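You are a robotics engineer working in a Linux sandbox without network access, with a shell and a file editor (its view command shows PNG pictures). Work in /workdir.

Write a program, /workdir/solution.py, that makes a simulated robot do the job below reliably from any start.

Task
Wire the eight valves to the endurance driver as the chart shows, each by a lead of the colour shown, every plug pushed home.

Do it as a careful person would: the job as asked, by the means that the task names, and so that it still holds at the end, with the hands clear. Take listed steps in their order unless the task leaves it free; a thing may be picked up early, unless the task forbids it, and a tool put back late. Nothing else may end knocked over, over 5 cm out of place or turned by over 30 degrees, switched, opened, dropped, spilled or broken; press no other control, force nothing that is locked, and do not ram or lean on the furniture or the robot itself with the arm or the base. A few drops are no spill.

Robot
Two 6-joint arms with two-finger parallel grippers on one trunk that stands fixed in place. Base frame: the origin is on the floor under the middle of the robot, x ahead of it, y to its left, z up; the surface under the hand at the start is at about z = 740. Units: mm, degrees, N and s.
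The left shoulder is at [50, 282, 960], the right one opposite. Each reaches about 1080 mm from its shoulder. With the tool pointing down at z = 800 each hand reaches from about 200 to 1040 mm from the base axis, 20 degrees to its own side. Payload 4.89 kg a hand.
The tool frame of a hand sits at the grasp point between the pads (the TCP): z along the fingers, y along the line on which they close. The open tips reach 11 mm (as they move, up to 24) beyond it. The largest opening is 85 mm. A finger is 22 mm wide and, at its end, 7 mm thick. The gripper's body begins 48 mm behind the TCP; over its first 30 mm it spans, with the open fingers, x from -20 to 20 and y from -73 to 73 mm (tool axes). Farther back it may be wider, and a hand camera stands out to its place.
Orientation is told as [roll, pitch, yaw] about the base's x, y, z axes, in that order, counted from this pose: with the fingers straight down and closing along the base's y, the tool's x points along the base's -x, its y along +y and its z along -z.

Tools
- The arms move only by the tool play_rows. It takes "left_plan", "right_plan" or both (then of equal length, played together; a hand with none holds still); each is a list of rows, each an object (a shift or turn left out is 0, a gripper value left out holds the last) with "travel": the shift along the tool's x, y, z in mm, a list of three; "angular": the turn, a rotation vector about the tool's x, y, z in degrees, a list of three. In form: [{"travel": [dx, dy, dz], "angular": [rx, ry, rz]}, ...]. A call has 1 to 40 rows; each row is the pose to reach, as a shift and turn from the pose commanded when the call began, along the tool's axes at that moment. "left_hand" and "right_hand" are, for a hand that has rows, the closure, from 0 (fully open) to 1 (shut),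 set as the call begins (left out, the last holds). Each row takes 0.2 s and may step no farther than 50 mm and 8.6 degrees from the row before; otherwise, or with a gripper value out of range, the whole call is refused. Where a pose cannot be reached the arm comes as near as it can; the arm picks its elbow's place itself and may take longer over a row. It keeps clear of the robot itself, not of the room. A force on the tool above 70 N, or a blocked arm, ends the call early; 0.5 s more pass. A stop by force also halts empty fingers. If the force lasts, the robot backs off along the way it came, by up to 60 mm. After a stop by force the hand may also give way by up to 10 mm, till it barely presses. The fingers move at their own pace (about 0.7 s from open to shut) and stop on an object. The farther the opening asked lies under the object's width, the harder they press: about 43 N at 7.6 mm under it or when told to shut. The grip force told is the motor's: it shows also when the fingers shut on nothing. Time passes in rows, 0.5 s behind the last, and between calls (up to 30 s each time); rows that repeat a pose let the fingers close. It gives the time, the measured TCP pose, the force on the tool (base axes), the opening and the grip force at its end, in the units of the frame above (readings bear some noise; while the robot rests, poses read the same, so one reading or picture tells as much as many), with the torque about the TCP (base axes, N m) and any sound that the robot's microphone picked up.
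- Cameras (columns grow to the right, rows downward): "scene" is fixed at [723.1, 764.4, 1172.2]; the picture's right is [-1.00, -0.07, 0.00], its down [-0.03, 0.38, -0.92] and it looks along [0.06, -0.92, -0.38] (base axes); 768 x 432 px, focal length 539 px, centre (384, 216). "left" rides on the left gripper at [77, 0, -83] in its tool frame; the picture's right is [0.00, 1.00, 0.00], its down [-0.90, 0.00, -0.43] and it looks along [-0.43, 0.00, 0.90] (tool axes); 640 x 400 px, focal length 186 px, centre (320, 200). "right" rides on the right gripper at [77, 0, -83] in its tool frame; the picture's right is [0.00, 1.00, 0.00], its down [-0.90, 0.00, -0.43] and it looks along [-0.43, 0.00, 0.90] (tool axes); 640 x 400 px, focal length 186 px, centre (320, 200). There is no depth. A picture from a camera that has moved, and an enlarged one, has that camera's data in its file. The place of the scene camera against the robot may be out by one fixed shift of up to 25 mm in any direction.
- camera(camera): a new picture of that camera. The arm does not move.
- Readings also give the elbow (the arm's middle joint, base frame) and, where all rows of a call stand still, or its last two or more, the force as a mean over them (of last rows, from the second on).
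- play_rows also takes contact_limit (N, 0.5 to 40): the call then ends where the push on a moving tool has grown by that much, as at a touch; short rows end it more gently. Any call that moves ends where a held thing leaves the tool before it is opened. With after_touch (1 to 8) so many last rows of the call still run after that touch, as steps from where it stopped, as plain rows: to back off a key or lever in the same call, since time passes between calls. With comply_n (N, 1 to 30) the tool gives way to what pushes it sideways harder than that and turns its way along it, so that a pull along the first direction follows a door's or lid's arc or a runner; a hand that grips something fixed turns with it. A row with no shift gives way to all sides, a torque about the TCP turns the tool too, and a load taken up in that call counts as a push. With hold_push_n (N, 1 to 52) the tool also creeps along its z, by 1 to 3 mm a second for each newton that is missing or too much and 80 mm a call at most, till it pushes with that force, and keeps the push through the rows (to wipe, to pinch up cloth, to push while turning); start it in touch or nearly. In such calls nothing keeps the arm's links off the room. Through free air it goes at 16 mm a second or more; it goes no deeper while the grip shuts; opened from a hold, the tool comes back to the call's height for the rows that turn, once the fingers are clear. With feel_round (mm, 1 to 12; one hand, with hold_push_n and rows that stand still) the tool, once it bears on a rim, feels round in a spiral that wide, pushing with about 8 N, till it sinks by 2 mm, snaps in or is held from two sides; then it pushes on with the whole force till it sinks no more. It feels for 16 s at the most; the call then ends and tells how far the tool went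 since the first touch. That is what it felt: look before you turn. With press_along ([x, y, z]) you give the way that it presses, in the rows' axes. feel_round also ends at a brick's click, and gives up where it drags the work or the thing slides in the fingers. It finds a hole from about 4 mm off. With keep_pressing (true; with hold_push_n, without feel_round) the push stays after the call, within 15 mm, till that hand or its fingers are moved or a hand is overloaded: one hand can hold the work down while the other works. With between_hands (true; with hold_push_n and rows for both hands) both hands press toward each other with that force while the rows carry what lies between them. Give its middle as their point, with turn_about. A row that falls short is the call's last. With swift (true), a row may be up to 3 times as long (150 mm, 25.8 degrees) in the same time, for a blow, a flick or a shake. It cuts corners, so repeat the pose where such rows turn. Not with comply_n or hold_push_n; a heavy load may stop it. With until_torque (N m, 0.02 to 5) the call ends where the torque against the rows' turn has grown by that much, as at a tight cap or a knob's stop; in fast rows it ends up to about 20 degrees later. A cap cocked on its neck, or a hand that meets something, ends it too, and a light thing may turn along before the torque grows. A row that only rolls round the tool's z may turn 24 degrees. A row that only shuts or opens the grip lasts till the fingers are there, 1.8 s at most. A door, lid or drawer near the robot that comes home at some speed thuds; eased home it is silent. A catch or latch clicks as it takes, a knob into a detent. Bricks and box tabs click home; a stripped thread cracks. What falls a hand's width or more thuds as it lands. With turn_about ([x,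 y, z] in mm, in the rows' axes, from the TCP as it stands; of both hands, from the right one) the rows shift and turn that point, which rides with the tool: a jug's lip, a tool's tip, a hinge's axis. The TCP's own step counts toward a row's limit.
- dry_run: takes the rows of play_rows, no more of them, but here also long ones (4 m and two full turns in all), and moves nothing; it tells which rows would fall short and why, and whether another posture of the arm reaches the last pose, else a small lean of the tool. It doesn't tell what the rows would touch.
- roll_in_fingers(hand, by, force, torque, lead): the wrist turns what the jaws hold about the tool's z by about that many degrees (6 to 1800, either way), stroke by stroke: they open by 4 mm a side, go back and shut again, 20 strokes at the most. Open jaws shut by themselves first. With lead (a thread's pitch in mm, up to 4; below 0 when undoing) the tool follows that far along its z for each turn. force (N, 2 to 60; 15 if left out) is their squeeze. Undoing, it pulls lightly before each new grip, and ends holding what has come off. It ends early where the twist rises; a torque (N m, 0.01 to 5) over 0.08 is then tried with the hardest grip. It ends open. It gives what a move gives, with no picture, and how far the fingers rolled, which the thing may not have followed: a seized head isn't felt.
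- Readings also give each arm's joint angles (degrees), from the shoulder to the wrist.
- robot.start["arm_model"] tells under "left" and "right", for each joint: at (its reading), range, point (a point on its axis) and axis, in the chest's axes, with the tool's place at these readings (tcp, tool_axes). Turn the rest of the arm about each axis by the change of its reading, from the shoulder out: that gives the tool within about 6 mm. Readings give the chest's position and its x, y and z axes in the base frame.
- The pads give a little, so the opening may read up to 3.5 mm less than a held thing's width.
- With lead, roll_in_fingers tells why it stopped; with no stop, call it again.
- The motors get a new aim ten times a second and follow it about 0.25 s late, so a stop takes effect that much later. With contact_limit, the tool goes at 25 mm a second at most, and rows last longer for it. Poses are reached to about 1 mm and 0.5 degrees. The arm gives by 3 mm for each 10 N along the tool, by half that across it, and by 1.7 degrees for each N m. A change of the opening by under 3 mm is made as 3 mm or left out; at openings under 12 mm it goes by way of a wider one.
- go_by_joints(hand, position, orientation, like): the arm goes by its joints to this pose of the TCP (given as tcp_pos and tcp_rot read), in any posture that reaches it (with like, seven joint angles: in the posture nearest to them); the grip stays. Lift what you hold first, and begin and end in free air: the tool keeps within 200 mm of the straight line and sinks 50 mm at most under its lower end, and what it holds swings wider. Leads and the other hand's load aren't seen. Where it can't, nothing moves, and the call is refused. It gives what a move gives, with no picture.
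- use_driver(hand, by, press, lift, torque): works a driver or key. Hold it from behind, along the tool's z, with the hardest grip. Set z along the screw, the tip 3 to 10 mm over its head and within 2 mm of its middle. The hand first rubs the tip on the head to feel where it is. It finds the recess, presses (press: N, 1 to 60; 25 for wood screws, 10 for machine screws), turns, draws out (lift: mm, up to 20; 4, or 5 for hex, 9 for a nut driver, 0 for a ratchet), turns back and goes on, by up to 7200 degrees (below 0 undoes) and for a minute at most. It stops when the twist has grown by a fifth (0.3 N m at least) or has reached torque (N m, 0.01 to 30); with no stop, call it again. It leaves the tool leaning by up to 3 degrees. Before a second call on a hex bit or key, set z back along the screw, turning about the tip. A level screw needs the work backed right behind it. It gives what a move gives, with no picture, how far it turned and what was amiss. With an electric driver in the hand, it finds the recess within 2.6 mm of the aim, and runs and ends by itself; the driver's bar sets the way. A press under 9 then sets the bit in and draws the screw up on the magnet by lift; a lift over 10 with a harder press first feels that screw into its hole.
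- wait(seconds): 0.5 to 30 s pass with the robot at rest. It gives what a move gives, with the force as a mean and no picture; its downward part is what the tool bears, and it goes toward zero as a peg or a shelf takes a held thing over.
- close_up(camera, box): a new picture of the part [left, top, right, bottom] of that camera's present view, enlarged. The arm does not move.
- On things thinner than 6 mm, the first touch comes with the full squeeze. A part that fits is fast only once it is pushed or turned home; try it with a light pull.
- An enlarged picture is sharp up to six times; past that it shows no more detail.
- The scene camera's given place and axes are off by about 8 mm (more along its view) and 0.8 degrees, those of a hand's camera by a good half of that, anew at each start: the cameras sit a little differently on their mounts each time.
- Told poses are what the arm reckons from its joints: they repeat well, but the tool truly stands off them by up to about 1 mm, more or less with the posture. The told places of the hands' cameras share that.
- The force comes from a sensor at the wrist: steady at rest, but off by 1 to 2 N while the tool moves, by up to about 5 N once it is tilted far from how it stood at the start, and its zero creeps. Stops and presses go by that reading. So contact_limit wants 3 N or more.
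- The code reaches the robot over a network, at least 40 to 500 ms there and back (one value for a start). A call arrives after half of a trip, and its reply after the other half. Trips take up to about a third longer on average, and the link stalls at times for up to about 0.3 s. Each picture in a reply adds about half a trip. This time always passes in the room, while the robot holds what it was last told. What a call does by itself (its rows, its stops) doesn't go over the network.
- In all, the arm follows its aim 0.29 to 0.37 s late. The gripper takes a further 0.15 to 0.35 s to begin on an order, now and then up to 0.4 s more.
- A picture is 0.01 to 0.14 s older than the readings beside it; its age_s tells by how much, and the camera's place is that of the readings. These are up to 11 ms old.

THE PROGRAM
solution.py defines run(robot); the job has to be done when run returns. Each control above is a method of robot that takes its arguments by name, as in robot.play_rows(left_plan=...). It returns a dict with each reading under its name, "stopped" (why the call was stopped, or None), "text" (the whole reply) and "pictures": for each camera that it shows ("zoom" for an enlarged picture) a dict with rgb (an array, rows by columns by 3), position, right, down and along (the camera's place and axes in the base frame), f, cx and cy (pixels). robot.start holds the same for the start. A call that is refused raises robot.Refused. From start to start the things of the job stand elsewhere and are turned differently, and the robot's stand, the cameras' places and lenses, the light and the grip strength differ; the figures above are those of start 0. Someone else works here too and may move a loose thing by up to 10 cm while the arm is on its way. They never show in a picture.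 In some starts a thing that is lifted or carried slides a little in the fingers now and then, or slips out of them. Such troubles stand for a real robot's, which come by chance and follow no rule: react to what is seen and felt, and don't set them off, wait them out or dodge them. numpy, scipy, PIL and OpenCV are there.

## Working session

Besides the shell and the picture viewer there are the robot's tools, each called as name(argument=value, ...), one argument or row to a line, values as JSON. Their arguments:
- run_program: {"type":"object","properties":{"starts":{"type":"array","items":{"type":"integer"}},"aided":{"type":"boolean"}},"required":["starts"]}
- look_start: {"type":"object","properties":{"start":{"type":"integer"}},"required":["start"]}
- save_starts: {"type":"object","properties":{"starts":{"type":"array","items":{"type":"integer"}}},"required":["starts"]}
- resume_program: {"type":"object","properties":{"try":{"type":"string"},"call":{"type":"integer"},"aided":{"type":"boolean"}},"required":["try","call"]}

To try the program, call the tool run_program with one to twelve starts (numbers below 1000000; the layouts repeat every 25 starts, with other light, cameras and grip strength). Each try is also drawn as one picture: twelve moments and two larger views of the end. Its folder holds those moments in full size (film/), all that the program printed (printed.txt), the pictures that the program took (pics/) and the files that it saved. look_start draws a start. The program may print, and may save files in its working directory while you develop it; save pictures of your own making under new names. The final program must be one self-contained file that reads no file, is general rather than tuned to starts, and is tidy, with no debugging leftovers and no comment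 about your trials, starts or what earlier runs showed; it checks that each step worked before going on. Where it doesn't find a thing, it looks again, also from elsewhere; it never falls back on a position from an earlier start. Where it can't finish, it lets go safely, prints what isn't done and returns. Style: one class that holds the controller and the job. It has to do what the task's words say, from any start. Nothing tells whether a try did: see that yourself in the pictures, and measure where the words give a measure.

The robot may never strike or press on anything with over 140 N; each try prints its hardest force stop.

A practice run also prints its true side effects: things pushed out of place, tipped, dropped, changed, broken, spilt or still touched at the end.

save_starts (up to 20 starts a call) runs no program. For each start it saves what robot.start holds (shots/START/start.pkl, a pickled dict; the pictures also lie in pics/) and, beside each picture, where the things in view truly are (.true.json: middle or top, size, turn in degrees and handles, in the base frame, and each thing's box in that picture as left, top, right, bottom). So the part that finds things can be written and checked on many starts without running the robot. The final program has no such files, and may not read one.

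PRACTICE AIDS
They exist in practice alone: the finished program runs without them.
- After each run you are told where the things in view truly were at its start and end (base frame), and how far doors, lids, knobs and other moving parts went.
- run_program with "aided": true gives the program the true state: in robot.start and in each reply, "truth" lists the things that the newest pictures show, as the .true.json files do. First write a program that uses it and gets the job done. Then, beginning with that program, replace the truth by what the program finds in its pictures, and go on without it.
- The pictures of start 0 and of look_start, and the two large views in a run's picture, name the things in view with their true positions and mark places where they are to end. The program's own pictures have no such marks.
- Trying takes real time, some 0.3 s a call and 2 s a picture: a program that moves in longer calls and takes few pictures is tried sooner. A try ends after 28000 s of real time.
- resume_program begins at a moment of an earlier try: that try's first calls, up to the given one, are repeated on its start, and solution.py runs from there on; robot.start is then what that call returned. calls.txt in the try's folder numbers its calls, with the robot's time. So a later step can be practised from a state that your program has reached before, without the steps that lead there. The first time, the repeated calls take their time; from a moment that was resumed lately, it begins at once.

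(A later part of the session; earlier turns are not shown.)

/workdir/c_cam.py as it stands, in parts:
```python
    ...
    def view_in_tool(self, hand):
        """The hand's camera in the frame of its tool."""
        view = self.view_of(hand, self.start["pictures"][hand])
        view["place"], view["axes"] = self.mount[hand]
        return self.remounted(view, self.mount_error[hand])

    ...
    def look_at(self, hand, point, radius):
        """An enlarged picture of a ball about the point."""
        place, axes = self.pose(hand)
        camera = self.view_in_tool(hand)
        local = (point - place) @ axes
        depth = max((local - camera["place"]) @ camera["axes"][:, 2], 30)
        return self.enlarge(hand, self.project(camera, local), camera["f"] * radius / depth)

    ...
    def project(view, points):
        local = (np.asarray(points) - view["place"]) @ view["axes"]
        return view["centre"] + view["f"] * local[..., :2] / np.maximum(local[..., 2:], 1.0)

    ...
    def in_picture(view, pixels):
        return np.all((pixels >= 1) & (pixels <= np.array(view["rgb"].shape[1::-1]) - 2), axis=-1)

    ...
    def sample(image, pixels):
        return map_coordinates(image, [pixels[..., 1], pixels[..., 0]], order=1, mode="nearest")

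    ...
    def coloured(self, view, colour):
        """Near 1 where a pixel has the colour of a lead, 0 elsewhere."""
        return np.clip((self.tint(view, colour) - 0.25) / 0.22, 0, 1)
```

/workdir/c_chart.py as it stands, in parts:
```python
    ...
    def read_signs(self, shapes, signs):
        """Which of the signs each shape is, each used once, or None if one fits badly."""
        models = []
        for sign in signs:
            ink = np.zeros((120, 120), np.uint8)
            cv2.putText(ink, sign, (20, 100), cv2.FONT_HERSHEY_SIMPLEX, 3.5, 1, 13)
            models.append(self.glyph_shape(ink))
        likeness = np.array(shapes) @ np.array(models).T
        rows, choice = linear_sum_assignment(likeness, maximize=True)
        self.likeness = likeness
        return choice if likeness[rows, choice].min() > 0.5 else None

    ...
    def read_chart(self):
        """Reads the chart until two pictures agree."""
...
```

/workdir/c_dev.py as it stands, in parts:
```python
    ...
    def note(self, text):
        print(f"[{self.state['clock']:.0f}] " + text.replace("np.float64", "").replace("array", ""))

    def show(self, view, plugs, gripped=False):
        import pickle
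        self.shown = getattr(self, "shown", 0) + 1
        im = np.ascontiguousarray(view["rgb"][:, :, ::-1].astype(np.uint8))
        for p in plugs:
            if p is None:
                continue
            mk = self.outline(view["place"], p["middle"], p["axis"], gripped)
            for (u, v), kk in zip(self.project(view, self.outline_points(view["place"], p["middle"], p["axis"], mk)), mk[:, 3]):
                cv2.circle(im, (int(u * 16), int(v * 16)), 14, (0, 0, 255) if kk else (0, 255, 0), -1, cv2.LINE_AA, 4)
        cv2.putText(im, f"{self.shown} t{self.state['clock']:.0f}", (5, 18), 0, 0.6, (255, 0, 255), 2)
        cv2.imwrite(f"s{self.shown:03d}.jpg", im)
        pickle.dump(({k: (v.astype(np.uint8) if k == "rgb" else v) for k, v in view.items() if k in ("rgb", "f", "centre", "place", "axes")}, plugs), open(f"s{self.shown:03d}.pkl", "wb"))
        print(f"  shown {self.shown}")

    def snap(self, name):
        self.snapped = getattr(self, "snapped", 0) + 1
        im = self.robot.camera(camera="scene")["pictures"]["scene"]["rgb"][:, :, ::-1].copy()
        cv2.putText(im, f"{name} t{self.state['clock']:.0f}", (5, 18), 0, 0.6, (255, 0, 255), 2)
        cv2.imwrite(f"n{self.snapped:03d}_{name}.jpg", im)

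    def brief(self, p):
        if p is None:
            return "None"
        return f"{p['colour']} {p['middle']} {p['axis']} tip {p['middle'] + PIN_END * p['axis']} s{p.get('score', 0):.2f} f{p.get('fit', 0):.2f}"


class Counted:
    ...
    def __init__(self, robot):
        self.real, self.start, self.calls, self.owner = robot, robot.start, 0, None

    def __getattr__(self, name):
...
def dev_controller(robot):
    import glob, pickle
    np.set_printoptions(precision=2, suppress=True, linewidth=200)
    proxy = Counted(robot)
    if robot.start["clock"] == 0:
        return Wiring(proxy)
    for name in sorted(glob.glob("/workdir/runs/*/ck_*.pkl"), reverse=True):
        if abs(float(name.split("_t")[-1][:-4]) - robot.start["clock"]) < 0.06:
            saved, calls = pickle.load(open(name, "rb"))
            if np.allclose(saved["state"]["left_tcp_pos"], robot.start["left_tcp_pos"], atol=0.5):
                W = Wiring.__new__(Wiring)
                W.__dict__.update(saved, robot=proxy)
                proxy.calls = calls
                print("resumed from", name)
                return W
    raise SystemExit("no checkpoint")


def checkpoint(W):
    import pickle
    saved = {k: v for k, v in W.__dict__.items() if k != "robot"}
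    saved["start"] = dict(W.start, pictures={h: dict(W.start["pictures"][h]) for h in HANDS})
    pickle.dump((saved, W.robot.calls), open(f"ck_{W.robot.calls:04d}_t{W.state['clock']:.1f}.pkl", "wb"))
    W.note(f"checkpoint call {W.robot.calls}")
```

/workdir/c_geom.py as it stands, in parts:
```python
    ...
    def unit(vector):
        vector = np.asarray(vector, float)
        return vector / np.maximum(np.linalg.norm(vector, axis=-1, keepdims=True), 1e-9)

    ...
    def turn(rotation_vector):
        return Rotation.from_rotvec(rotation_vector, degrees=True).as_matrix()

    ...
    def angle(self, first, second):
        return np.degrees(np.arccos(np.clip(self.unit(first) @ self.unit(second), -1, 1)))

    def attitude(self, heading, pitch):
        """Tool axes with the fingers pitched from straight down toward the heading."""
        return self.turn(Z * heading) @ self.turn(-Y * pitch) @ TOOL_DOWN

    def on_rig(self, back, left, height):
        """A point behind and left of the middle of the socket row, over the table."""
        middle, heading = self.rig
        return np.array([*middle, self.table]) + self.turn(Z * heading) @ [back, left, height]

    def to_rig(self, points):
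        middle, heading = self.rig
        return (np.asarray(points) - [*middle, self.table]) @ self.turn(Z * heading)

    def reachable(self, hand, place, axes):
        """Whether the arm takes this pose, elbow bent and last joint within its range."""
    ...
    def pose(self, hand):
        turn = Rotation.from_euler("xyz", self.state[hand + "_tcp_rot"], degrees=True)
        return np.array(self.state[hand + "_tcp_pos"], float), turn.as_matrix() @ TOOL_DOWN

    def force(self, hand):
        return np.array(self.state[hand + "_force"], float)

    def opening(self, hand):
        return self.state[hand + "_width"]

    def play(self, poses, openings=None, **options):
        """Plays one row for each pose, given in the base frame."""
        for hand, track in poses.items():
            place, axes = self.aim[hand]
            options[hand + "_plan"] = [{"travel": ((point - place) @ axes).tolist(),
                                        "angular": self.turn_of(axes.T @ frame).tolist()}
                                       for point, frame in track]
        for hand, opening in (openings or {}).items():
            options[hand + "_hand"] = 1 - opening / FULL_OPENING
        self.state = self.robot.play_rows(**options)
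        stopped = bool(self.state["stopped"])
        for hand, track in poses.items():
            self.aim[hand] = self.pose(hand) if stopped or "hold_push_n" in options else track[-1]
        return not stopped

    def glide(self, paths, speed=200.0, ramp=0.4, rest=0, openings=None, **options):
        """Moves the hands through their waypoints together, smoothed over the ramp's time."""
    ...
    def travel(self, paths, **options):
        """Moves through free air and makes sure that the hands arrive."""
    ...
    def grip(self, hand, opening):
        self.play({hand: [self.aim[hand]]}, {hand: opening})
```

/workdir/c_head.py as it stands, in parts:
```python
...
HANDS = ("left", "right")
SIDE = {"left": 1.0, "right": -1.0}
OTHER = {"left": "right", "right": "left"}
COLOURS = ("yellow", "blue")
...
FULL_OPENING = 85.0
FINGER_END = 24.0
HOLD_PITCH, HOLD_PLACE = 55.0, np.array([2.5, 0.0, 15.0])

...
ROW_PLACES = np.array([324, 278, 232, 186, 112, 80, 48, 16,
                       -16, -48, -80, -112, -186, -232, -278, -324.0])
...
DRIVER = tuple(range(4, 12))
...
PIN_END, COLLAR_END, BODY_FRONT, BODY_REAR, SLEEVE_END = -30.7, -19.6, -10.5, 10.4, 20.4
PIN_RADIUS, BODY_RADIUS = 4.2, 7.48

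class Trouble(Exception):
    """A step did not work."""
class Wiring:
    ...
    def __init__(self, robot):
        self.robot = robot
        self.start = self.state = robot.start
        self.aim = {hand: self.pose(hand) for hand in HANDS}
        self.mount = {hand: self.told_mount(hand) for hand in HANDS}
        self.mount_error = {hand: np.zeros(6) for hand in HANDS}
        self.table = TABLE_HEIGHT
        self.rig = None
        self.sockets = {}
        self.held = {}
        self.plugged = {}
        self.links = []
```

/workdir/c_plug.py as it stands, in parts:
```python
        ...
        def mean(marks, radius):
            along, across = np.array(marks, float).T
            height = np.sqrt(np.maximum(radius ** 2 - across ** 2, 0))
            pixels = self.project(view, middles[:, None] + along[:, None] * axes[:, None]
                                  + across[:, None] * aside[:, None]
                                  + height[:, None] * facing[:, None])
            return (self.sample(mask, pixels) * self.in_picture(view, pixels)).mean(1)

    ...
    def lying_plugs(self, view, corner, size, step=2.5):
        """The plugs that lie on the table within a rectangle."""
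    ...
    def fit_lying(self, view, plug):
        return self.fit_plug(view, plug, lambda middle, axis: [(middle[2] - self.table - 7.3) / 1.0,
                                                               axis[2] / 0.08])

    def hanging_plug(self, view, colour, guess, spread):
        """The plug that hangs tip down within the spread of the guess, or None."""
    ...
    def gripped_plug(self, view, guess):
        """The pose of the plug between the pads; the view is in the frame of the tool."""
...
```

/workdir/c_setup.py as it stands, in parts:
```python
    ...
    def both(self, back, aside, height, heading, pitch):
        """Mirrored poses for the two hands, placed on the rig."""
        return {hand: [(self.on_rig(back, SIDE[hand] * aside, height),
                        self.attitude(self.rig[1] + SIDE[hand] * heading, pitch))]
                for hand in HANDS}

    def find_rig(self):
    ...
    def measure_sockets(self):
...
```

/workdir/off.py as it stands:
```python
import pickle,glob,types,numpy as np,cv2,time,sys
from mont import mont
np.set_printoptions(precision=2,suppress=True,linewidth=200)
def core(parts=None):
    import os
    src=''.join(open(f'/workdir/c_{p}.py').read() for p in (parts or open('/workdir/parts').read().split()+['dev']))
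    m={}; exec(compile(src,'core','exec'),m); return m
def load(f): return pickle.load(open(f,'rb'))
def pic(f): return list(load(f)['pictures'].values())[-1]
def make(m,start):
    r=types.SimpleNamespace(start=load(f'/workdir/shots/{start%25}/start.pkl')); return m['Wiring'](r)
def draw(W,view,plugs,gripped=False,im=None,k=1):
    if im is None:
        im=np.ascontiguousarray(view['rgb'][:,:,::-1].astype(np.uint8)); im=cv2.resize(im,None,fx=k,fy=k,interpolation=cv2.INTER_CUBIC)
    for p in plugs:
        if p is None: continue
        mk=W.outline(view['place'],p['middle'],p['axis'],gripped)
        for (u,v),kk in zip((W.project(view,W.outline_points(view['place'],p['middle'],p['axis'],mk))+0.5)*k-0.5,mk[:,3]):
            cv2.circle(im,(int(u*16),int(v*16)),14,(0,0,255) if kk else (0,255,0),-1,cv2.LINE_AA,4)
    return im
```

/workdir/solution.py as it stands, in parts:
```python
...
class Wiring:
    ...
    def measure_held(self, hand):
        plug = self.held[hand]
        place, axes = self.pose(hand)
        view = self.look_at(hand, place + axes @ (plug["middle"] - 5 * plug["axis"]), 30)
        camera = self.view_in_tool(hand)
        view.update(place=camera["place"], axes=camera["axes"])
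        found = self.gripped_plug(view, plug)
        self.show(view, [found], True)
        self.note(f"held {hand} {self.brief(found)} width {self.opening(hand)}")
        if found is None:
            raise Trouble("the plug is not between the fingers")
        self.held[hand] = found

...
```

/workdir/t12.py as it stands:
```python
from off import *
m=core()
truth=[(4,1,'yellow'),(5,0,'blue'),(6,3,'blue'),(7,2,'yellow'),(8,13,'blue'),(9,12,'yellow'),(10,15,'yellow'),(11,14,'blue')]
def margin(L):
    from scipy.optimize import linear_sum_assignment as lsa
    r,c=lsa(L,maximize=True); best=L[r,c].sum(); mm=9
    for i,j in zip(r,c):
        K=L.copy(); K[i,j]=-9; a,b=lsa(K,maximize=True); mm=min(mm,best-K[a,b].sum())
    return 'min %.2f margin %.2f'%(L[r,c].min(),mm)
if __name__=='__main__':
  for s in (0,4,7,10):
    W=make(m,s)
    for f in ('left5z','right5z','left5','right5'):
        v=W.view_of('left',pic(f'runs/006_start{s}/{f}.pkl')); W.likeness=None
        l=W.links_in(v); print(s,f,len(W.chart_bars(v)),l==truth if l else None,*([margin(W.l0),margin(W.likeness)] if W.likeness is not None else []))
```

View /workdir/v/a.png

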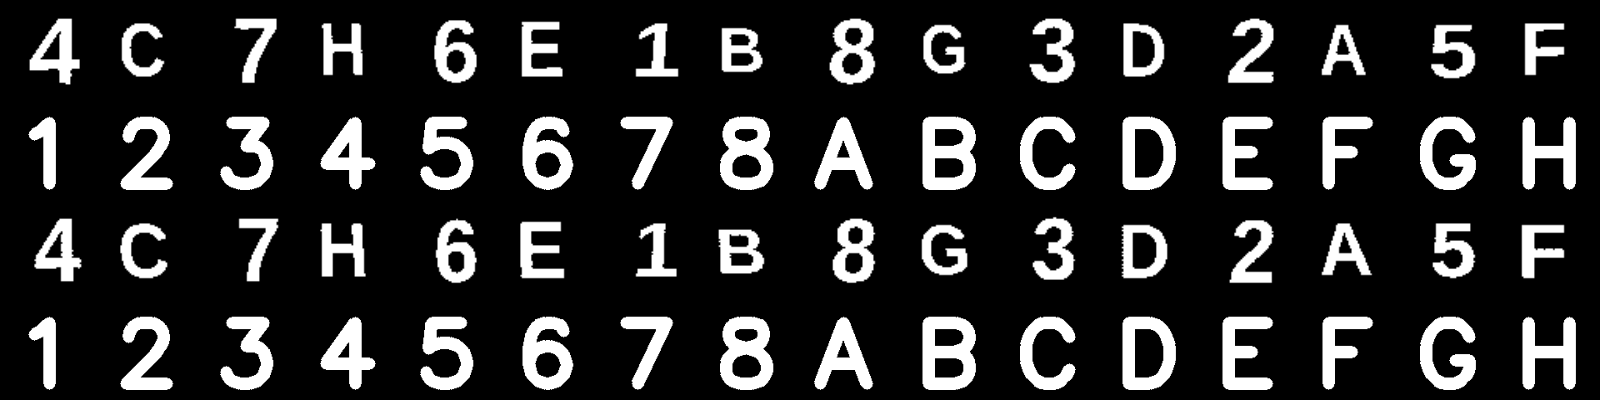

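```bash
cd /workdir; python - <<'E'
s=open('c_chart.py').read()
s=s.replace('''3.5, 1, 13)
''','''3.5, 1, 13)
            if sign == "1":
                cv2.line(ink, (40, 100), (76, 100), 1, 11)
''')
open('c_chart.py','w').write(s)

s=open('c_geom.py').read()
s=s.replace('''        return not stopped
''','''        if any(self.opening(hand) < EMPTY for hand in self.held):
            raise Trouble("the lead slipped out of the fingers")
        return not stopped
''')
open('c_geom.py','w').write(s)
s=open('c_head.py').read()
s=s.replace("FINGER_END = 24.0\n","FINGER_END, FINGER_THICKNESS = 24.0, 7.5\nEMPTY = 1.8\n").replace("PIN_RADIUS, BODY_RADIUS = 4.2, 7.48","PIN_RADIUS, BODY_RADIUS, CORD_RADIUS = 4.2, 7.48, 2.1")
open('c_head.py','w').write(s)
s=open('c_dev.py').read()
s=s.replace('''        print(f"[{self.state['clock']:.0f}] " + text.replace("np.float64", "").replace("array", ""))''','''        with open("log.txt", "a") as f:
            f.write(f"[{self.state['clock']:.0f} c{self.robot.calls} s{getattr(self, 'shown', 0)}] " + text.replace("np.float64", "").replace("array", "") + "\\n")''').replace('''        print(f"  shown {self.shown}")
''','')
open('c_dev.py','w').write(s)
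E
python t12.py
cat > c_pick.py <<'E'
    # Picking a lead off the table

    def cord_spots(self, view, plugs, corner, size):
        """The places within a rectangle of the table where a cord shows."""
        grid = np.mgrid[0:size[0]:1.0, 0:size[1]:1.0].reshape(2, -1).T + corner
        points = np.column_stack([grid, np.full(len(grid), self.table + 3)])
        pixels = self.project(view, points)
        paint = np.maximum(*[self.sample(self.coloured(view, colour), pixels)
                             for colour in COLOURS])
        points = points[(paint > 0.5) & self.in_picture(view, pixels)]
        for plug in plugs:
            for along, radius in ((-8, 10.5), (-2, 10.5), (4, 10.5), (10, 10), (16, 6.5), (21, 5)):
                sight = plug["middle"] + along * plug["axis"] - view["place"]
                rays = self.unit(points - view["place"])
                points = points[np.linalg.norm(np.cross(rays, sight), axis=1) > radius]
        return points

    def cord_of(self, view, plug):
        """Follows the cord from its plug: length from the plug's middle, place and direction."""
        way = self.unit(plug["axis"] * [1, 1, 0])
        point = plug["middle"] + SLEEVE_END * plug["axis"]
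        bends = self.turn(np.arange(-30, 31, 3)[:, None] * Z)
        track = [point]
        for height in (6, 5, 4, 3, 2.5, 2.5, 2.5, 2.5, 2.5):
            ahead = point + 9 * bends @ way
            ahead[:, 2] = self.table + height
            paint = self.sample(self.coloured(view, plug["colour"]), self.project(view, ahead))
            if paint.max() < 0.5 or paint.mean() > 0.75:
                break
            point = paint @ ahead / paint.sum()
            way = self.unit((point - track[-1]) * [1, 1, 0])
            track.append(point)
        return [(SLEEVE_END + 9 * step, track[step],
                 self.unit((track[step + 1] - track[step - 1]) * [1, 1, 0]))
                for step in range(2, len(track) - 1)]

    def outline_on_table(self, plug):
        lengths = np.linspace(PIN_END, SLEEVE_END, 18)
        radii = np.interp(lengths, [COLLAR_END - 3, COLLAR_END, BODY_REAR, BODY_REAR + 3],
                          [PIN_RADIUS, BODY_RADIUS, BODY_RADIUS, PIN_RADIUS])
        return np.concatenate([plug["middle"] + np.outer(lengths, plug["axis"])
                               + np.outer(way * radii, np.cross(Z, plug["axis"]))
                               for way in (-1, 0, 1)])

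    def holds_in(self, view, corner, size, step):
        """The places on the plugs and cords in a rectangle, with the room on each side."""
        plugs = [self.fit_lying(view, plug) for plug in self.lying_plugs(view, corner, size, step)]
        spots = self.cord_spots(view, plugs, corner - 40, np.add(size, 80))
        self.show(view, plugs)
        holds = []
        for plug in plugs:
            way = self.unit(plug["axis"] * [1, 1, 0])
            places = [(along, plug["middle"] + along * way, way) for along in (0, -7, 5)]
            others = [self.outline_on_table(other) for other in plugs if other is not plug]
            for along, point, way in places + self.cord_of(view, plug):
                radius = BODY_RADIUS if along < BODY_REAR else CORD_RADIUS
                frame = np.array([way, np.cross(Z, way)]).T
                cords = (spots - point) @ frame
                near = np.concatenate([cords[np.abs(cords[:, 1]) > 4.5],
                                       *[(other - point) @ frame for other in others]])
                near = near[np.abs(near[:, 0]) < 13, 1]
                room = [np.min(side * near[side * near > 0], initial=40) - radius
                        for side in (-1, 1)]
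                holds.append({"plug": plug, "along": along, "point": point, "way": way,
                              "radius": radius, "room": np.array(room)})
        return holds

    def plan_pick(self, hand, hold):
        """The most upright grip on the hold with its cost, or None if it is out of reach."""
        gaps = np.clip((hold["room"] - FINGER_THICKNESS) / 2, 1.5, 5.5)
        point = hold["point"] + np.cross(Z, hold["way"]) * (gaps[1] - gaps[0]) / 2
        bearing = np.degrees(np.arctan2(hold["way"][1], hold["way"][0]))
        heading = (bearing + 90) % 180 - 90
        back = self.to_rig(point)[0]
        on_cord = hold["radius"] == CORD_RADIUS
        by_rig = back - 100 * np.cos(np.radians(heading)) < 45
        for pitch in (-15, -10, -5, 0, -20) if by_rig else (0, 5, -5, 10, -10, 15, 20, 25):
            axes = self.attitude(heading, pitch)
            tip = np.array([*point[:2], self.table + 0.8 + 11 * abs(np.sin(np.radians(pitch)))])
            place = tip - FINGER_END * axes[:, 2]
            if all(self.reachable(hand, place + Z * up, axes) for up in (0, 70)):
                cost = (5 * max(0, 15 - hold["room"].min()) + (0.3 + 1.5 * on_cord) * abs(pitch)
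                        + 0.1 * abs(bearing) + 0.05 * back - 0.02 * SIDE[hand] * point[1]
                        + 0.2 * abs(hold["along"]) + 10 * on_cord
                        + 40 * max(0, 0.9 - hold["plug"]["score"])
                        + sum(25 for miss in self.missed if np.linalg.norm(miss - point) < 12))
                return dict(hold, hand=hand, cost=cost, place=place, axes=axes, heading=heading,
                            pitch=pitch, opening=2 * hold["radius"] + gaps.sum())
        return None

    def best_pick(self, holds, hands):
        wanted = {link[2] for link in self.links}
        plans = [self.plan_pick(hand, hold) for hold in holds for hand in hands
                 if hold["plug"]["colour"] in wanted]
        return min(filter(None, plans), key=lambda plan: plan["cost"], default=None)

    def survey(self):
        """Looks over the table, from several places if need be, for the lead to take next."""
        for back, aside, height, width in ((150, 230, 320, 520), (130, 330, 380, 720),
                                           (190, 130, 260, 400)):
            self.travel(self.both(back, aside, height, 0, 10), openings=dict.fromkeys(HANDS, 0))
            holds = []
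            for hand in HANDS:
                view = self.look_at(hand, self.on_rig(220, SIDE[hand] * aside, 0), 0.42 * width)
                corner = self.on_rig(52, (SIDE[hand] - 1) / 2 * width - 20, 0)[:2]
                holds += self.holds_in(view, corner, [340, width + 40], 2.5)
            plan = self.best_pick(holds, HANDS)
            if plan:
                return plan
        raise Trouble("no free lead is within reach")

    def pick(self):
        """Takes one end of a lead and lifts it until the lead hangs free."""
        plan = self.survey()
        hand, other = plan["hand"], OTHER[plan["hand"]]
        self.note("survey " + self.brief_plan(plan))
        aside = max(330, 330 - SIDE[hand] * self.to_rig(plan["place"])[1])
        self.travel({hand: [(plan["place"] + 230 * Z, self.attitude(plan["heading"], plan["pitch"] + 20)),
                            (plan["place"] + 60 * Z, plan["axes"])],
                     other: [(self.on_rig(30, SIDE[other] * aside, 370), self.attitude(0, 20))]},
                    openings={hand: 60}, rest=1)
        middle = (plan["point"] + plan["plug"]["middle"]) / 2
        holds = self.holds_in(self.look_at(hand, middle, 75), middle[:2] - 70, [140, 140], 2.0)
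        self.missed.append(plan["point"])
        self.missed, missed = self.missed[:-1], self.missed
        plan = self.best_pick([hold for hold in holds
                               if np.linalg.norm(hold["point"] - plan["point"]) < 25], [hand])
        self.missed = missed
        if plan is None:
            raise Trouble("the lead is no longer there")
        self.note("hover " + self.brief_plan(plan))
        place, axes = plan["place"], plan["axes"]
        self.travel({hand: [(place + 45 * Z, axes)]}, openings={hand: plan["opening"]}, rest=2)
        self.travel({hand: [(place + 18 * Z, axes)]}, speed=70)
        self.glide({hand: [(place, axes)]}, speed=25, ramp=0.2, contact_limit=8)
        self.note(f"down {self.pose(hand)[0] - place} {self.state['stopped']}")
        if self.pose(hand)[0][2] > place[2] + 3:
            raise Trouble("a finger landed on something")
        self.grip(hand, 0)
        self.note(f"width {self.opening(hand)}")
        if not max(EMPTY, 2 * plan["radius"] - 4) < self.opening(hand) < 2 * plan["radius"] + 1.5:
            self.grip(hand, plan["opening"] + 2)
            raise Trouble("the fingers did not close on the lead alone")
        self.missed = []
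        colour = plan["plug"]["colour"]
        self.links.insert(0, self.links.pop([link[2] for link in self.links].index(colour)))
        self.held[hand] = {"colour": colour, "middle": (plan["point"] - place) @ axes,
                           "axis": plan["way"] @ axes, "along": plan["along"], "ready": False}
        self.travel({hand: [(place + 100 * Z, axes),
                            (place + 400 * Z, self.attitude(plan["heading"], plan["pitch"] + 45))]},
                    speed=120, ramp=1.2)
        self.snap("lifted")

E
cat > c_job.py <<'E'
    # Handing over

    def station(self, hand, aside, height):
        """A place over the free table, straight ahead of the robot."""
        return np.array([self.on_rig(125, 0, 0)[0], SIDE[hand] * aside, self.table + height])

    def offering(self, hand):
        """The tool's axes with which the cord leaves the held plug upward and ahead."""
        tail = self.held[hand]["axis"]
        pitch = 55 if tail[0] > 0 else np.degrees(np.arctan2(tail[2], -tail[0])) + 72
        return self.attitude(-SIDE[hand] * 25, np.clip(pitch, 38, 75))

    def hanging_offset(self, hand):
        """Where the free plug hangs from the offering hand."""
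        plug, axes = self.held[hand], self.offering(hand)
        tail = axes @ plug["axis"]
        return (axes @ plug["middle"] + 35 * self.unit(tail * [1, 1, 0])
                - (333 - 45 * tail[2] - plug["along"]) * Z)

    def rise(self, hands, height=250):
        """Takes the hands up together; an empty one first draws back along its fingers."""
        for hand in hands:
            place, axes = self.aim[hand]
            if hand not in self.held and place[2] < self.table + 180:
                self.travel({hand: [(place - 140 * axes[:, 2], axes)]}, speed=100)
        lift = max(self.table + height - self.aim[hand][0][2] for hand in hands)
        if lift > 10:
            self.travel({hand: [(self.aim[hand][0] + lift * Z, self.aim[hand][1])] for hand in hands},
                        speed=100 if any(hand in self.held for hand in hands) else 200)

    def hang_from(self, hand):
        """Lets the lead hang from this hand alone."""
        other = OTHER[hand]
        high = self.station(hand, 25, 212 - self.hanging_offset(hand)[2]), self.offering(hand)
        place = self.aim[hand][0]
        if other not in self.held:
            self.travel({hand: [(place + max(0, high[0][2] - 50 - place[2]) * Z, high[1]), high]},
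                        speed=120, ramp=1.2)
            return
        if place[2] < self.aim[other][0][2] + 200:
            low = self.station(other, 0, 215) + 40 * X, self.offering(other)
            self.travel({hand: [(self.station(hand, 105, 360), high[1]), high],
                         other: [(self.station(other, 105, 360), low[1]), low]}, speed=120)
        del self.held[other]
        self.grip(other, 70)

    def holding_pose(self, heading, middle, axis, plug):
        """The tool's pose that puts a plug held thus at the middle and along the axis."""
        axes = self.attitude(heading, HOLD_PITCH)
        axes = Rotation.align_vectors([axis], [axes @ plug["axis"]])[0].as_matrix() @ axes
        return middle - axes @ plug["middle"], axes

    def sight_hanging(self, hand, plug, spreads):
        for spread in spreads:
            view = self.look_at(hand, plug["middle"], spread + 30)
            found = self.hanging_plug(view, plug["colour"], plug["middle"], spread)
            self.show(view, [found])
            self.note(f"hanging {self.brief(found)}")
            if found:
                return found
        raise Trouble("the hanging plug is not in sight")

    def await_rest(self, hand, plug):
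        """Watches the hanging plug until it has stopped swinging."""
        for _ in range(8):
            seen = [self.sight_hanging(hand, plug, (35, 70, 70)) for _ in range(3)]
            plug = dict(plug, middle=np.mean([one["middle"] for one in seen], 0),
                        axis=self.unit(np.mean([one["axis"] for one in seen], 0)))
            swing = np.ptp([one["middle"] for one in seen], axis=0).max()
            if swing < 4:
                break
            self.state = self.robot.wait(seconds=float(np.clip(2.5 * np.log(swing / 2), 1, 8)))
        return plug

    def catch(self, hand):
        """Takes the plug that hangs from the other hand."""
        other, heading = OTHER[hand], -SIDE[hand] * 25
        wanted = {"colour": self.held[other]["colour"], "middle": HOLD_PLACE, "along": 0,
                  "axis": Z @ self.attitude(0, HOLD_PITCH), "ready": False}
        plug = dict(wanted, middle=self.aim[other][0] + self.hanging_offset(other), axis=Z)
        ahead = self.turn(Z * heading) @ X
        self.travel({hand: [self.holding_pose(heading, plug["middle"] - 130 * ahead, Z, wanted)]},
                    openings={hand: 70}, rest=1)
        plug = self.sight_hanging(hand, plug, (80, 80, 130))
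        self.travel({hand: [self.holding_pose(heading, plug["middle"] - 60 * ahead, Z, wanted)]})
        plug = self.await_rest(hand, plug)
        self.travel({hand: [self.holding_pose(heading, plug["middle"], plug["axis"], wanted)]},
                    speed=100, rest=1)
        self.grip(hand, 0)
        if self.opening(hand) < EMPTY:
            raise Trouble("the fingers missed the hanging plug")
        self.held[hand] = wanted
        self.measure_held(hand)

    def measure_held(self, hand):
        """Measures how the plug sits between the pads; it must sit well enough to go home."""
        plug = self.held[hand]
        plug["ready"] = False
        place, axes = self.pose(hand)
        camera = self.view_in_tool(hand)
        for radius in (30, 40):
            view = self.look_at(hand, place + axes @ (plug["middle"] - 5 * plug["axis"]), radius)
            view.update(place=camera["place"], axes=camera["axes"])
            found = self.gripped_plug(view, plug)
            self.show(view, [found], True)
            self.note(f"held {hand} {self.brief(found)} width {self.opening(hand)}")
            if found:
                plug.update(middle=found["middle"], axis=found["axis"])
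                break
        if (not found or not 12 < self.opening(hand) < 16.5
                or np.linalg.norm(plug["middle"] - HOLD_PLACE) > 5.5
                or self.angle(plug["axis"], Z @ self.attitude(0, HOLD_PITCH)) > 12):
            raise Trouble("the plug sits badly in the fingers")
        plug["ready"] = True

    # Plugging in

    def seat_pose(self, hand, socket, back, left, height):
        """The pose that holds the face of the plug's collar so far from the socket."""
        middle = (self.sockets[hand][socket]
                  + self.turn(Z * self.rig[1]) @ [back, left, height - COLLAR_END])
        plug = self.held.get(hand, {"middle": HOLD_PLACE, "axis": Z @ self.attitude(0, HOLD_PITCH)})
        return self.holding_pose(self.rig[1] - SIDE[hand] * 15 * (socket in DRIVER), middle, Z, plug)

    def push(self, hand, socket, back, left):
        """Pushes the plug down beside the socket's measured middle; tells whether it went home."""
        self.travel({hand: [self.seat_pose(hand, socket, back, left, 13.5)]}, speed=50, rest=1)
        zero, home = self.force(hand), self.seat_pose(hand, socket, 0, 0, 0)[0]
        for height in (3, -3, -7, -10):
            self.glide({hand: [self.seat_pose(hand, socket, back, left, height)]}, speed=15, ramp=0.2)
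            short, load = self.pose(hand)[0][2] - home[2], self.force(hand)[2] - zero[2]
            self.note(f"push {socket} {back} {left} {height}: off {self.pose(hand)[0] - home} F {self.force(hand) - zero} {'snap' in self.state['text']}")
            if "snap" in self.state["text"] and short < 2.5:
                self.glide({hand: [self.seat_pose(hand, socket, back, left, short)]}, speed=15, ramp=0.2)
                self.note(f"relaxed {hand}: off {self.pose(hand)[0] - home} F {self.force(hand) - zero}")
                self.sockets[hand] += 0.5 * np.clip(self.pose(hand)[0] - home, -1.5, 1.5)
                return True
            if short > 8.7 or load > 28 or self.state["stopped"]:
                break
        self.travel({hand: [self.seat_pose(hand, socket, back, left, 16)]}, speed=30, ramp=0.2)
        return False

    def plug_in(self, hand, socket):
        self.travel({hand: [self.seat_pose(hand, socket, 0, 0, 55)]}, speed=80)
        self.show(self.look_at(hand, self.sockets[hand][socket], 45), [])
        for back, left in ((0, 0), (1.6, 0), (-1.6, 0), (0, 1.5), (0, -1.5), (3.2, 0), (-3.2, 0)):
            self.measure_held(hand)
            if self.push(hand, socket, back, left):
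                self.plugged[socket] = self.held.pop(hand)["colour"]
                self.grip(hand, 23)
                self.withdraw(hand)
                return
        self.held[hand]["ready"] = False
        raise Trouble("the plug does not go home")

    def withdraw(self, hand):
        """Draws the open fingers back from a seated plug and moves the hand out of the way."""
        place, axes = self.aim[hand]
        clear = place - 140 * axes[:, 2]
        self.travel({hand: [(clear, axes)]}, speed=100)
        self.travel({hand: [(clear + 60 * SIDE[hand] * Y + 60 * Z, axes),
                            (clear + 120 * SIDE[hand] * Y + 170 * Z, axes)]})

    def waiting_pose(self, hand, link, height):
        """Where the hand keeps the driver's end, behind the row, while the valve's end is handled."""
        channel, valve, _ = link
        aside = ROW_PLACES[valve] - ROW_PLACES[channel] + SIDE[hand] * 180
        return self.seat_pose(hand, channel, 110, aside, height)

    def plug_valve(self, hand, link):
        """Brings both ends down behind the row, so that the cord leaves the sockets free."""
        other, valve = OTHER[hand], link[1]
        self.travel({one: [self.holding_pose(-SIDE[one] * 15, self.station(one, 105, 340), Z,
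                                             self.held[one])] for one in HANDS}, speed=120)
        for one in HANDS:
            self.measure_held(one)
        self.travel({hand: [self.seat_pose(hand, valve, 60, 0, 150),
                            self.seat_pose(hand, valve, 30, 0, 95)],
                     other: [self.waiting_pose(other, link, 165), self.waiting_pose(other, link, 120)]},
                    speed=120)
        self.plug_in(hand, valve)

    def plug_driver(self, hand, link):
        self.travel({hand: [self.seat_pose(hand, link[0], 60, 0, 95)]}, speed=100)
        self.plug_in(hand, link[0])
        self.links.remove(link)
        self.snap("done")

    def unplug(self, hand, link):
        """Takes the valve's end out again, so that the other end can be caught anew."""
        other, valve = OTHER[hand], link[1]
        if other in self.held:
            self.rise([other], 170)
            place = self.sockets[hand][valve] + [110, SIDE[other] * 180, 135]
            self.travel({other: [(place, self.aim[other][1])]}, speed=100)
        else:
            self.rise([other])
            self.travel({other: [(self.on_rig(0, SIDE[other] * 300, 330), self.attitude(0, 35))]})
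        place, axes = self.seat_pose(hand, valve, 0, 0, 0)
        clear = place - 120 * axes[:, 2]
        self.travel({hand: [(clear + 100 * Z, axes), (clear, axes)]}, openings={hand: 24})
        self.travel({hand: [(place - 25 * axes[:, 2], axes)]}, speed=100)
        if not self.glide({hand: [(place, axes)]}, speed=25, ramp=0.2, contact_limit=10):
            raise Trouble("the fingers do not get round the seated plug")
        self.grip(hand, 0)
        colour = self.plugged.pop(valve)
        if self.opening(hand) < EMPTY:
            raise Trouble("the seated plug is gone")
        self.held[hand] = {"colour": colour, "middle": HOLD_PLACE.copy(), "along": 0,
                           "axis": Z @ axes, "ready": True}
        self.travel({hand: [(place + 25 * Z, axes)]}, speed=15, ramp=0.2)
        self.rise([one for one in HANDS if one in self.held])

    # The whole job

    def step(self):
        """Does the next stage for the first open link."""
        link = self.links[0]
        outer = "left" if link[1] < link[0] else "right"
        ready = [hand for hand in self.held if self.held[hand]["ready"]]
        self.note(f"STEP {link} held {list(self.held)} ready {ready} plugged {sorted(self.plugged)}")
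        if link[1] in self.plugged:
            if OTHER[outer] in ready:
                self.plug_driver(OTHER[outer], link)
            else:
                self.unplug(outer, link)
        elif len(ready) == 2:
            self.plug_valve(outer, link)
        elif self.held:
            holder = max(ready or self.held, key=lambda hand: self.aim[hand][0][2])
            self.hang_from(holder)
            self.catch(OTHER[holder])
        else:
            self.pick()

    def regroup(self):
        """After a setback: notes what each hand still holds and takes the hands off the work."""
        self.state = self.robot.wait(seconds=1.5)
        self.aim = {hand: self.pose(hand) for hand in HANDS}
        self.held = {hand: plug for hand, plug in self.held.items() if self.opening(hand) > EMPTY}
        for hand in HANDS:
            if hand not in self.held:
                self.rise([hand], 210)
            elif self.opening(hand) < 12:
                self.held[hand]["ready"] = False
        if self.held and self.links[0][1] not in self.plugged:
            self.rise(list(self.held), 200)
            for hand in HANDS:
                if hand not in self.held and self.aim[OTHER[hand]][0][2] < self.table + 420:
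                    aside = max(330, 330 + SIDE[hand] * self.to_rig(self.aim[OTHER[hand]][0])[1])
                    self.travel({hand: [(self.on_rig(-20, SIDE[hand] * aside, 330), self.attitude(0, 35))]})

    def wire_all(self):
        setbacks, shaken = 0, False
        while self.links and setbacks < 12:
            try:
                if shaken:
                    self.regroup()
                shaken = False
                self.mark()
                self.step()
            except (Trouble, self.robot.Refused) as trouble:
                self.note(f"TROUBLE {trouble}")
                self.snap("trouble")
                setbacks, shaken = setbacks + 1, True
E
echo "head geom cam rig chart plug setup pick job" > parts
python - <<'E'
s=open('/workdir/c_head.py').read()
s=s.replace("        self.links = []\n","        self.links = []\n        self.missed = []\n")
open('/workdir/c_head.py','w').write(s)
s=open('/workdir/c_dev.py').read()
s=s.replace('''    def brief(self, p):''','''    def mark(self):
        checkpoint(self)

    def brief_plan(self, p):
        return f"{p['hand']} cost {p['cost']:.1f} along {p['along']} at {p['point']} hd {p['heading']:.0f} pitch {p['pitch']} room {p['room']} open {p['opening']:.1f} {self.brief(p['plug'])}"

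    def brief(self, p):''').replace("robot, robot.start, 0, None","robot, robot.start, 0, None\n        self.Refused = robot.Refused").replace('''    W.note(f"checkpoint call {W.robot.calls}")\n''','').replace('''    saved["start"] = dict(W.start, pictures={h: dict(W.start["pictures"][h]) for h in HANDS})''','''    saved["start"] = dict(W.start, pictures={h: dict(W.start["pictures"][h], rgb=np.broadcast_to(np.uint8(0), (400, 640, 3)).shape) for h in HANDS})
    saved["state"] = {k: v for k, v in W.state.items() if k != "pictures"}''').replace('''                proxy.calls = calls''','''                for h in HANDS:
                    W.start["pictures"][h]["rgb"] = np.zeros((400, 640, 3), np.uint8)
                proxy.calls = calls''').replace('''        if abs(float(name.split("_t")[-1][:-4]) - robot.start["clock"]) < 0.06:''','''        if "clock" not in robot.start or abs(float(name.split("_t")[-1][:-4]) - robot.start["clock"]) < 0.06:''')
open('/workdir/c_dev.py','w').write(s)
E
cat > c_run.py <<'E'


def run(robot):
    W = dev_controller(robot)
    if not W.links:
        W.find_rig()
        W.measure_sockets()
        W.read_chart()
    W.wire_all()
    W.travel(W.both(-80, 260, 330, 0, 35))
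    W.snap("end")
    print("left", W.links, "troubles", open("log.txt").read().count("TROUBLE"))
E
./mk.sh; cat > t13.py <<'E'
from off import *
m=core(); W=make(m,7)
W.show=lambda *a: None
W.rig=(np.array([710,60.]),0); W.links=[(0,0,'blue'),(0,0,'yellow')]
import glob
for f in ('s001','s002','s067','s068'):
    try: v,pl=load(f'runs/011_start7/{f}.pkl')
    except: continue
    v['rgb']=v['rgb'].astype(np.float32); t=time.time()
    H=W.holds_in(v,np.array([762,-480.]),[340,1060],2.5); print(f,len(H),time.time()-t)
    P=sorted(filter(None,[W.plan_pick(h,x) for x in H for h in ('left','right')]),key=lambda p:p['cost']); print(time.time()-t)
    seen=set()
    for p in P:
        if id(p['plug']) not in seen: seen.add(id(p['plug'])); print('  ',W.brief_plan(p)[:120])
E
python t13.py
```

```text
0 left5z 5 None
0 right5z 9 None
0 left5 6 None
0 right5 11 True min 0.71 margin 0.36 min 0.81 margin 0.25
4 left5z 7 None
4 right5z 8 None min 0.71 margin 0.37 min -0.05 margin 0.13
4 left5 11 None
4 right5 8 None
7 left5z 8 True min 0.73 margin 0.35 min 0.84 margin 0.25
7 right5z 8 None min 0.20 margin 0.39 min 0.85 margin 0.25
7 left5 10 None
7 right5 9 None
10 left5z 8 True min 0.69 margin 0.35 min 0.84 margin 0.24
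10 right5z 8 True min 0.69 margin 0.35 min 0.83 margin 0.27
10 left5 8 None
10 right5 8 None
s001 85 0.8391373157501221
0.9613356590270996
   left cost 2.1 along 0 at [872.25 334.53 746.04] hd -7 pitch 0 room [16.55 23.14] open 25.0 blue [872.25 334.53 746.04] [
   left cost 3.7 along 0 at [905.16 406.92 746.24] hd -21 pitch 0 room [24.37 32.52] open 26.0 yellow [905.16 406.92 746.24
   left cost 4.0 along 0 at [896.52 368.1  745.62] hd -21 pitch 0 room [23.29 24.37] open 26.0 yellow [896.52 368.1  745.62
   left cost 4.4 along 0 at [870.96 299.07 745.87] hd 24 pitch 0 room [32.52 18.39] open 25.9 blue [870.96 299.07 745.87] [
   left cost 6.9 along 0 at [820.66 222.01 746.  ] hd -14 pitch -15 room [32.52 32.52] open 26.0 yellow [820.66 222.01 746.
   left cost 7.3 along 0 at [810.16 175.03 746.72] hd -13 pitch -15 room [32.52 32.52] open 26.0 yellow [810.16 175.03 746.
   left cost 7.5 along 0 at [843.53 126.7  745.23] hd 4 pitch -10 room [32.52 26.07] open 26.0 blue [843.53 126.7  745.23] 
   left cost 8.4 along 5 at [849.95  79.23 745.63] hd 5 pitch -5 room [29.45 32.52] open 26.0 blue [844.97  78.79 745.63] [
   left cost 9.9 along 0 at [870.34  25.47 747.43] hd -24 pitch 0 room [32.52 32.52] open 26.0 yellow [870.34  25.47 747.43
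s002 83 0.8215968608856201
0.957627534866333
   right cost 3.3 along 0 at [ 856.54 -297.11  745.07] hd 20 pitch 0 room [32.52 32.52] open 26.0 blue [ 856.54 -297.11  74
   right cost 4.4 along 0 at [ 866.02 -190.9   746.43] hd -4 pitch 0 room [32.52 32.52] open 26.0 yellow [ 866.02 -190.9   
   left cost 7.8 along 5 at [847.61  80.95 745.42] hd 0 pitch -5 room [31.28 32.52] open 26.0 blue [842.61  80.94 745.42] [
   right cost 7.8 along 0 at [ 840.4  -251.47  745.88] hd 18 pitch -15 room [32.52 32.52] open 26.0 blue [ 840.4  -251.47  
   right cost 8.7 along 5 at [850.26 -78.67 745.41] hd -7 pitch -5 room [19.34 32.52] open 26.0 blue [845.3  -78.02 745.41]
   left cost 8.8 along 0 at [840.82 -10.83 747.24] hd -20 pitch 0 room [32.52 28.82] open 26.0 yellow [840.82 -10.83 747.24
   left cost 9.9 along 0 at [868.71  25.5  746.38] hd -25 pitch 0 room [29.06 32.52] open 26.0 yellow [868.71  25.5  746.38
   right cost 10.3 along 5 at [ 873.45 -143.43  746.88] hd -4 pitch 0 room [32.52 14.27] open 23.8 yellow [ 868.46 -143.1  
   right cost 21.4 along 5 at [ 860.68 -113.56  746.3 ] hd 9 pitch 0 room [12.15 20.23] open 22.8 blue [ 855.74 -114.34  74
s067 43 0.5000123977661133
0.5632247924804688
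   right cost 5.9 along 0 at [ 856.99 -114.06  745.94] hd 8 pitch 0 room [32.52 20.19] open 26.0 blue [ 856.99 -114.06  745
   left cost 8.0 along 5 at [848.1   81.28 745.45] hd -2 pitch -5 room [31.6  32.52] open 26.0 blue [843.1   81.44 745.45] 
   right cost 8.7 along 5 at [850.4  -78.67 745.45] hd -8 pitch -5 room [18.92 32.52] open 26.0 blue [845.45 -77.98 745.45]
   left cost 8.8 along 0 at [840.99 -10.51 746.72] hd -21 pitch 0 room [32.52 28.67] open 26.0 yellow [840.99 -10.51 746.72
   left cost 9.9 along 0 at [868.71  25.6  746.46] hd -25 pitch 0 room [28.86 32.52] open 26.0 yellow [868.71  25.6  746.46
s068 20 0.23746728897094727
0.26905274391174316
   right cost 5.9 along 0 at [ 855.1  -114.48  747.18] hd 10 pitch 0 room [32.52 20.47] open 26.0 blue [ 855.1  -114.48  74
   right cost 8.6 along 5 at [849.83 -78.78 746.27] hd -7 pitch -5 room [18.65 32.52] open 26.0 blue [844.86 -78.18 746.27]
```

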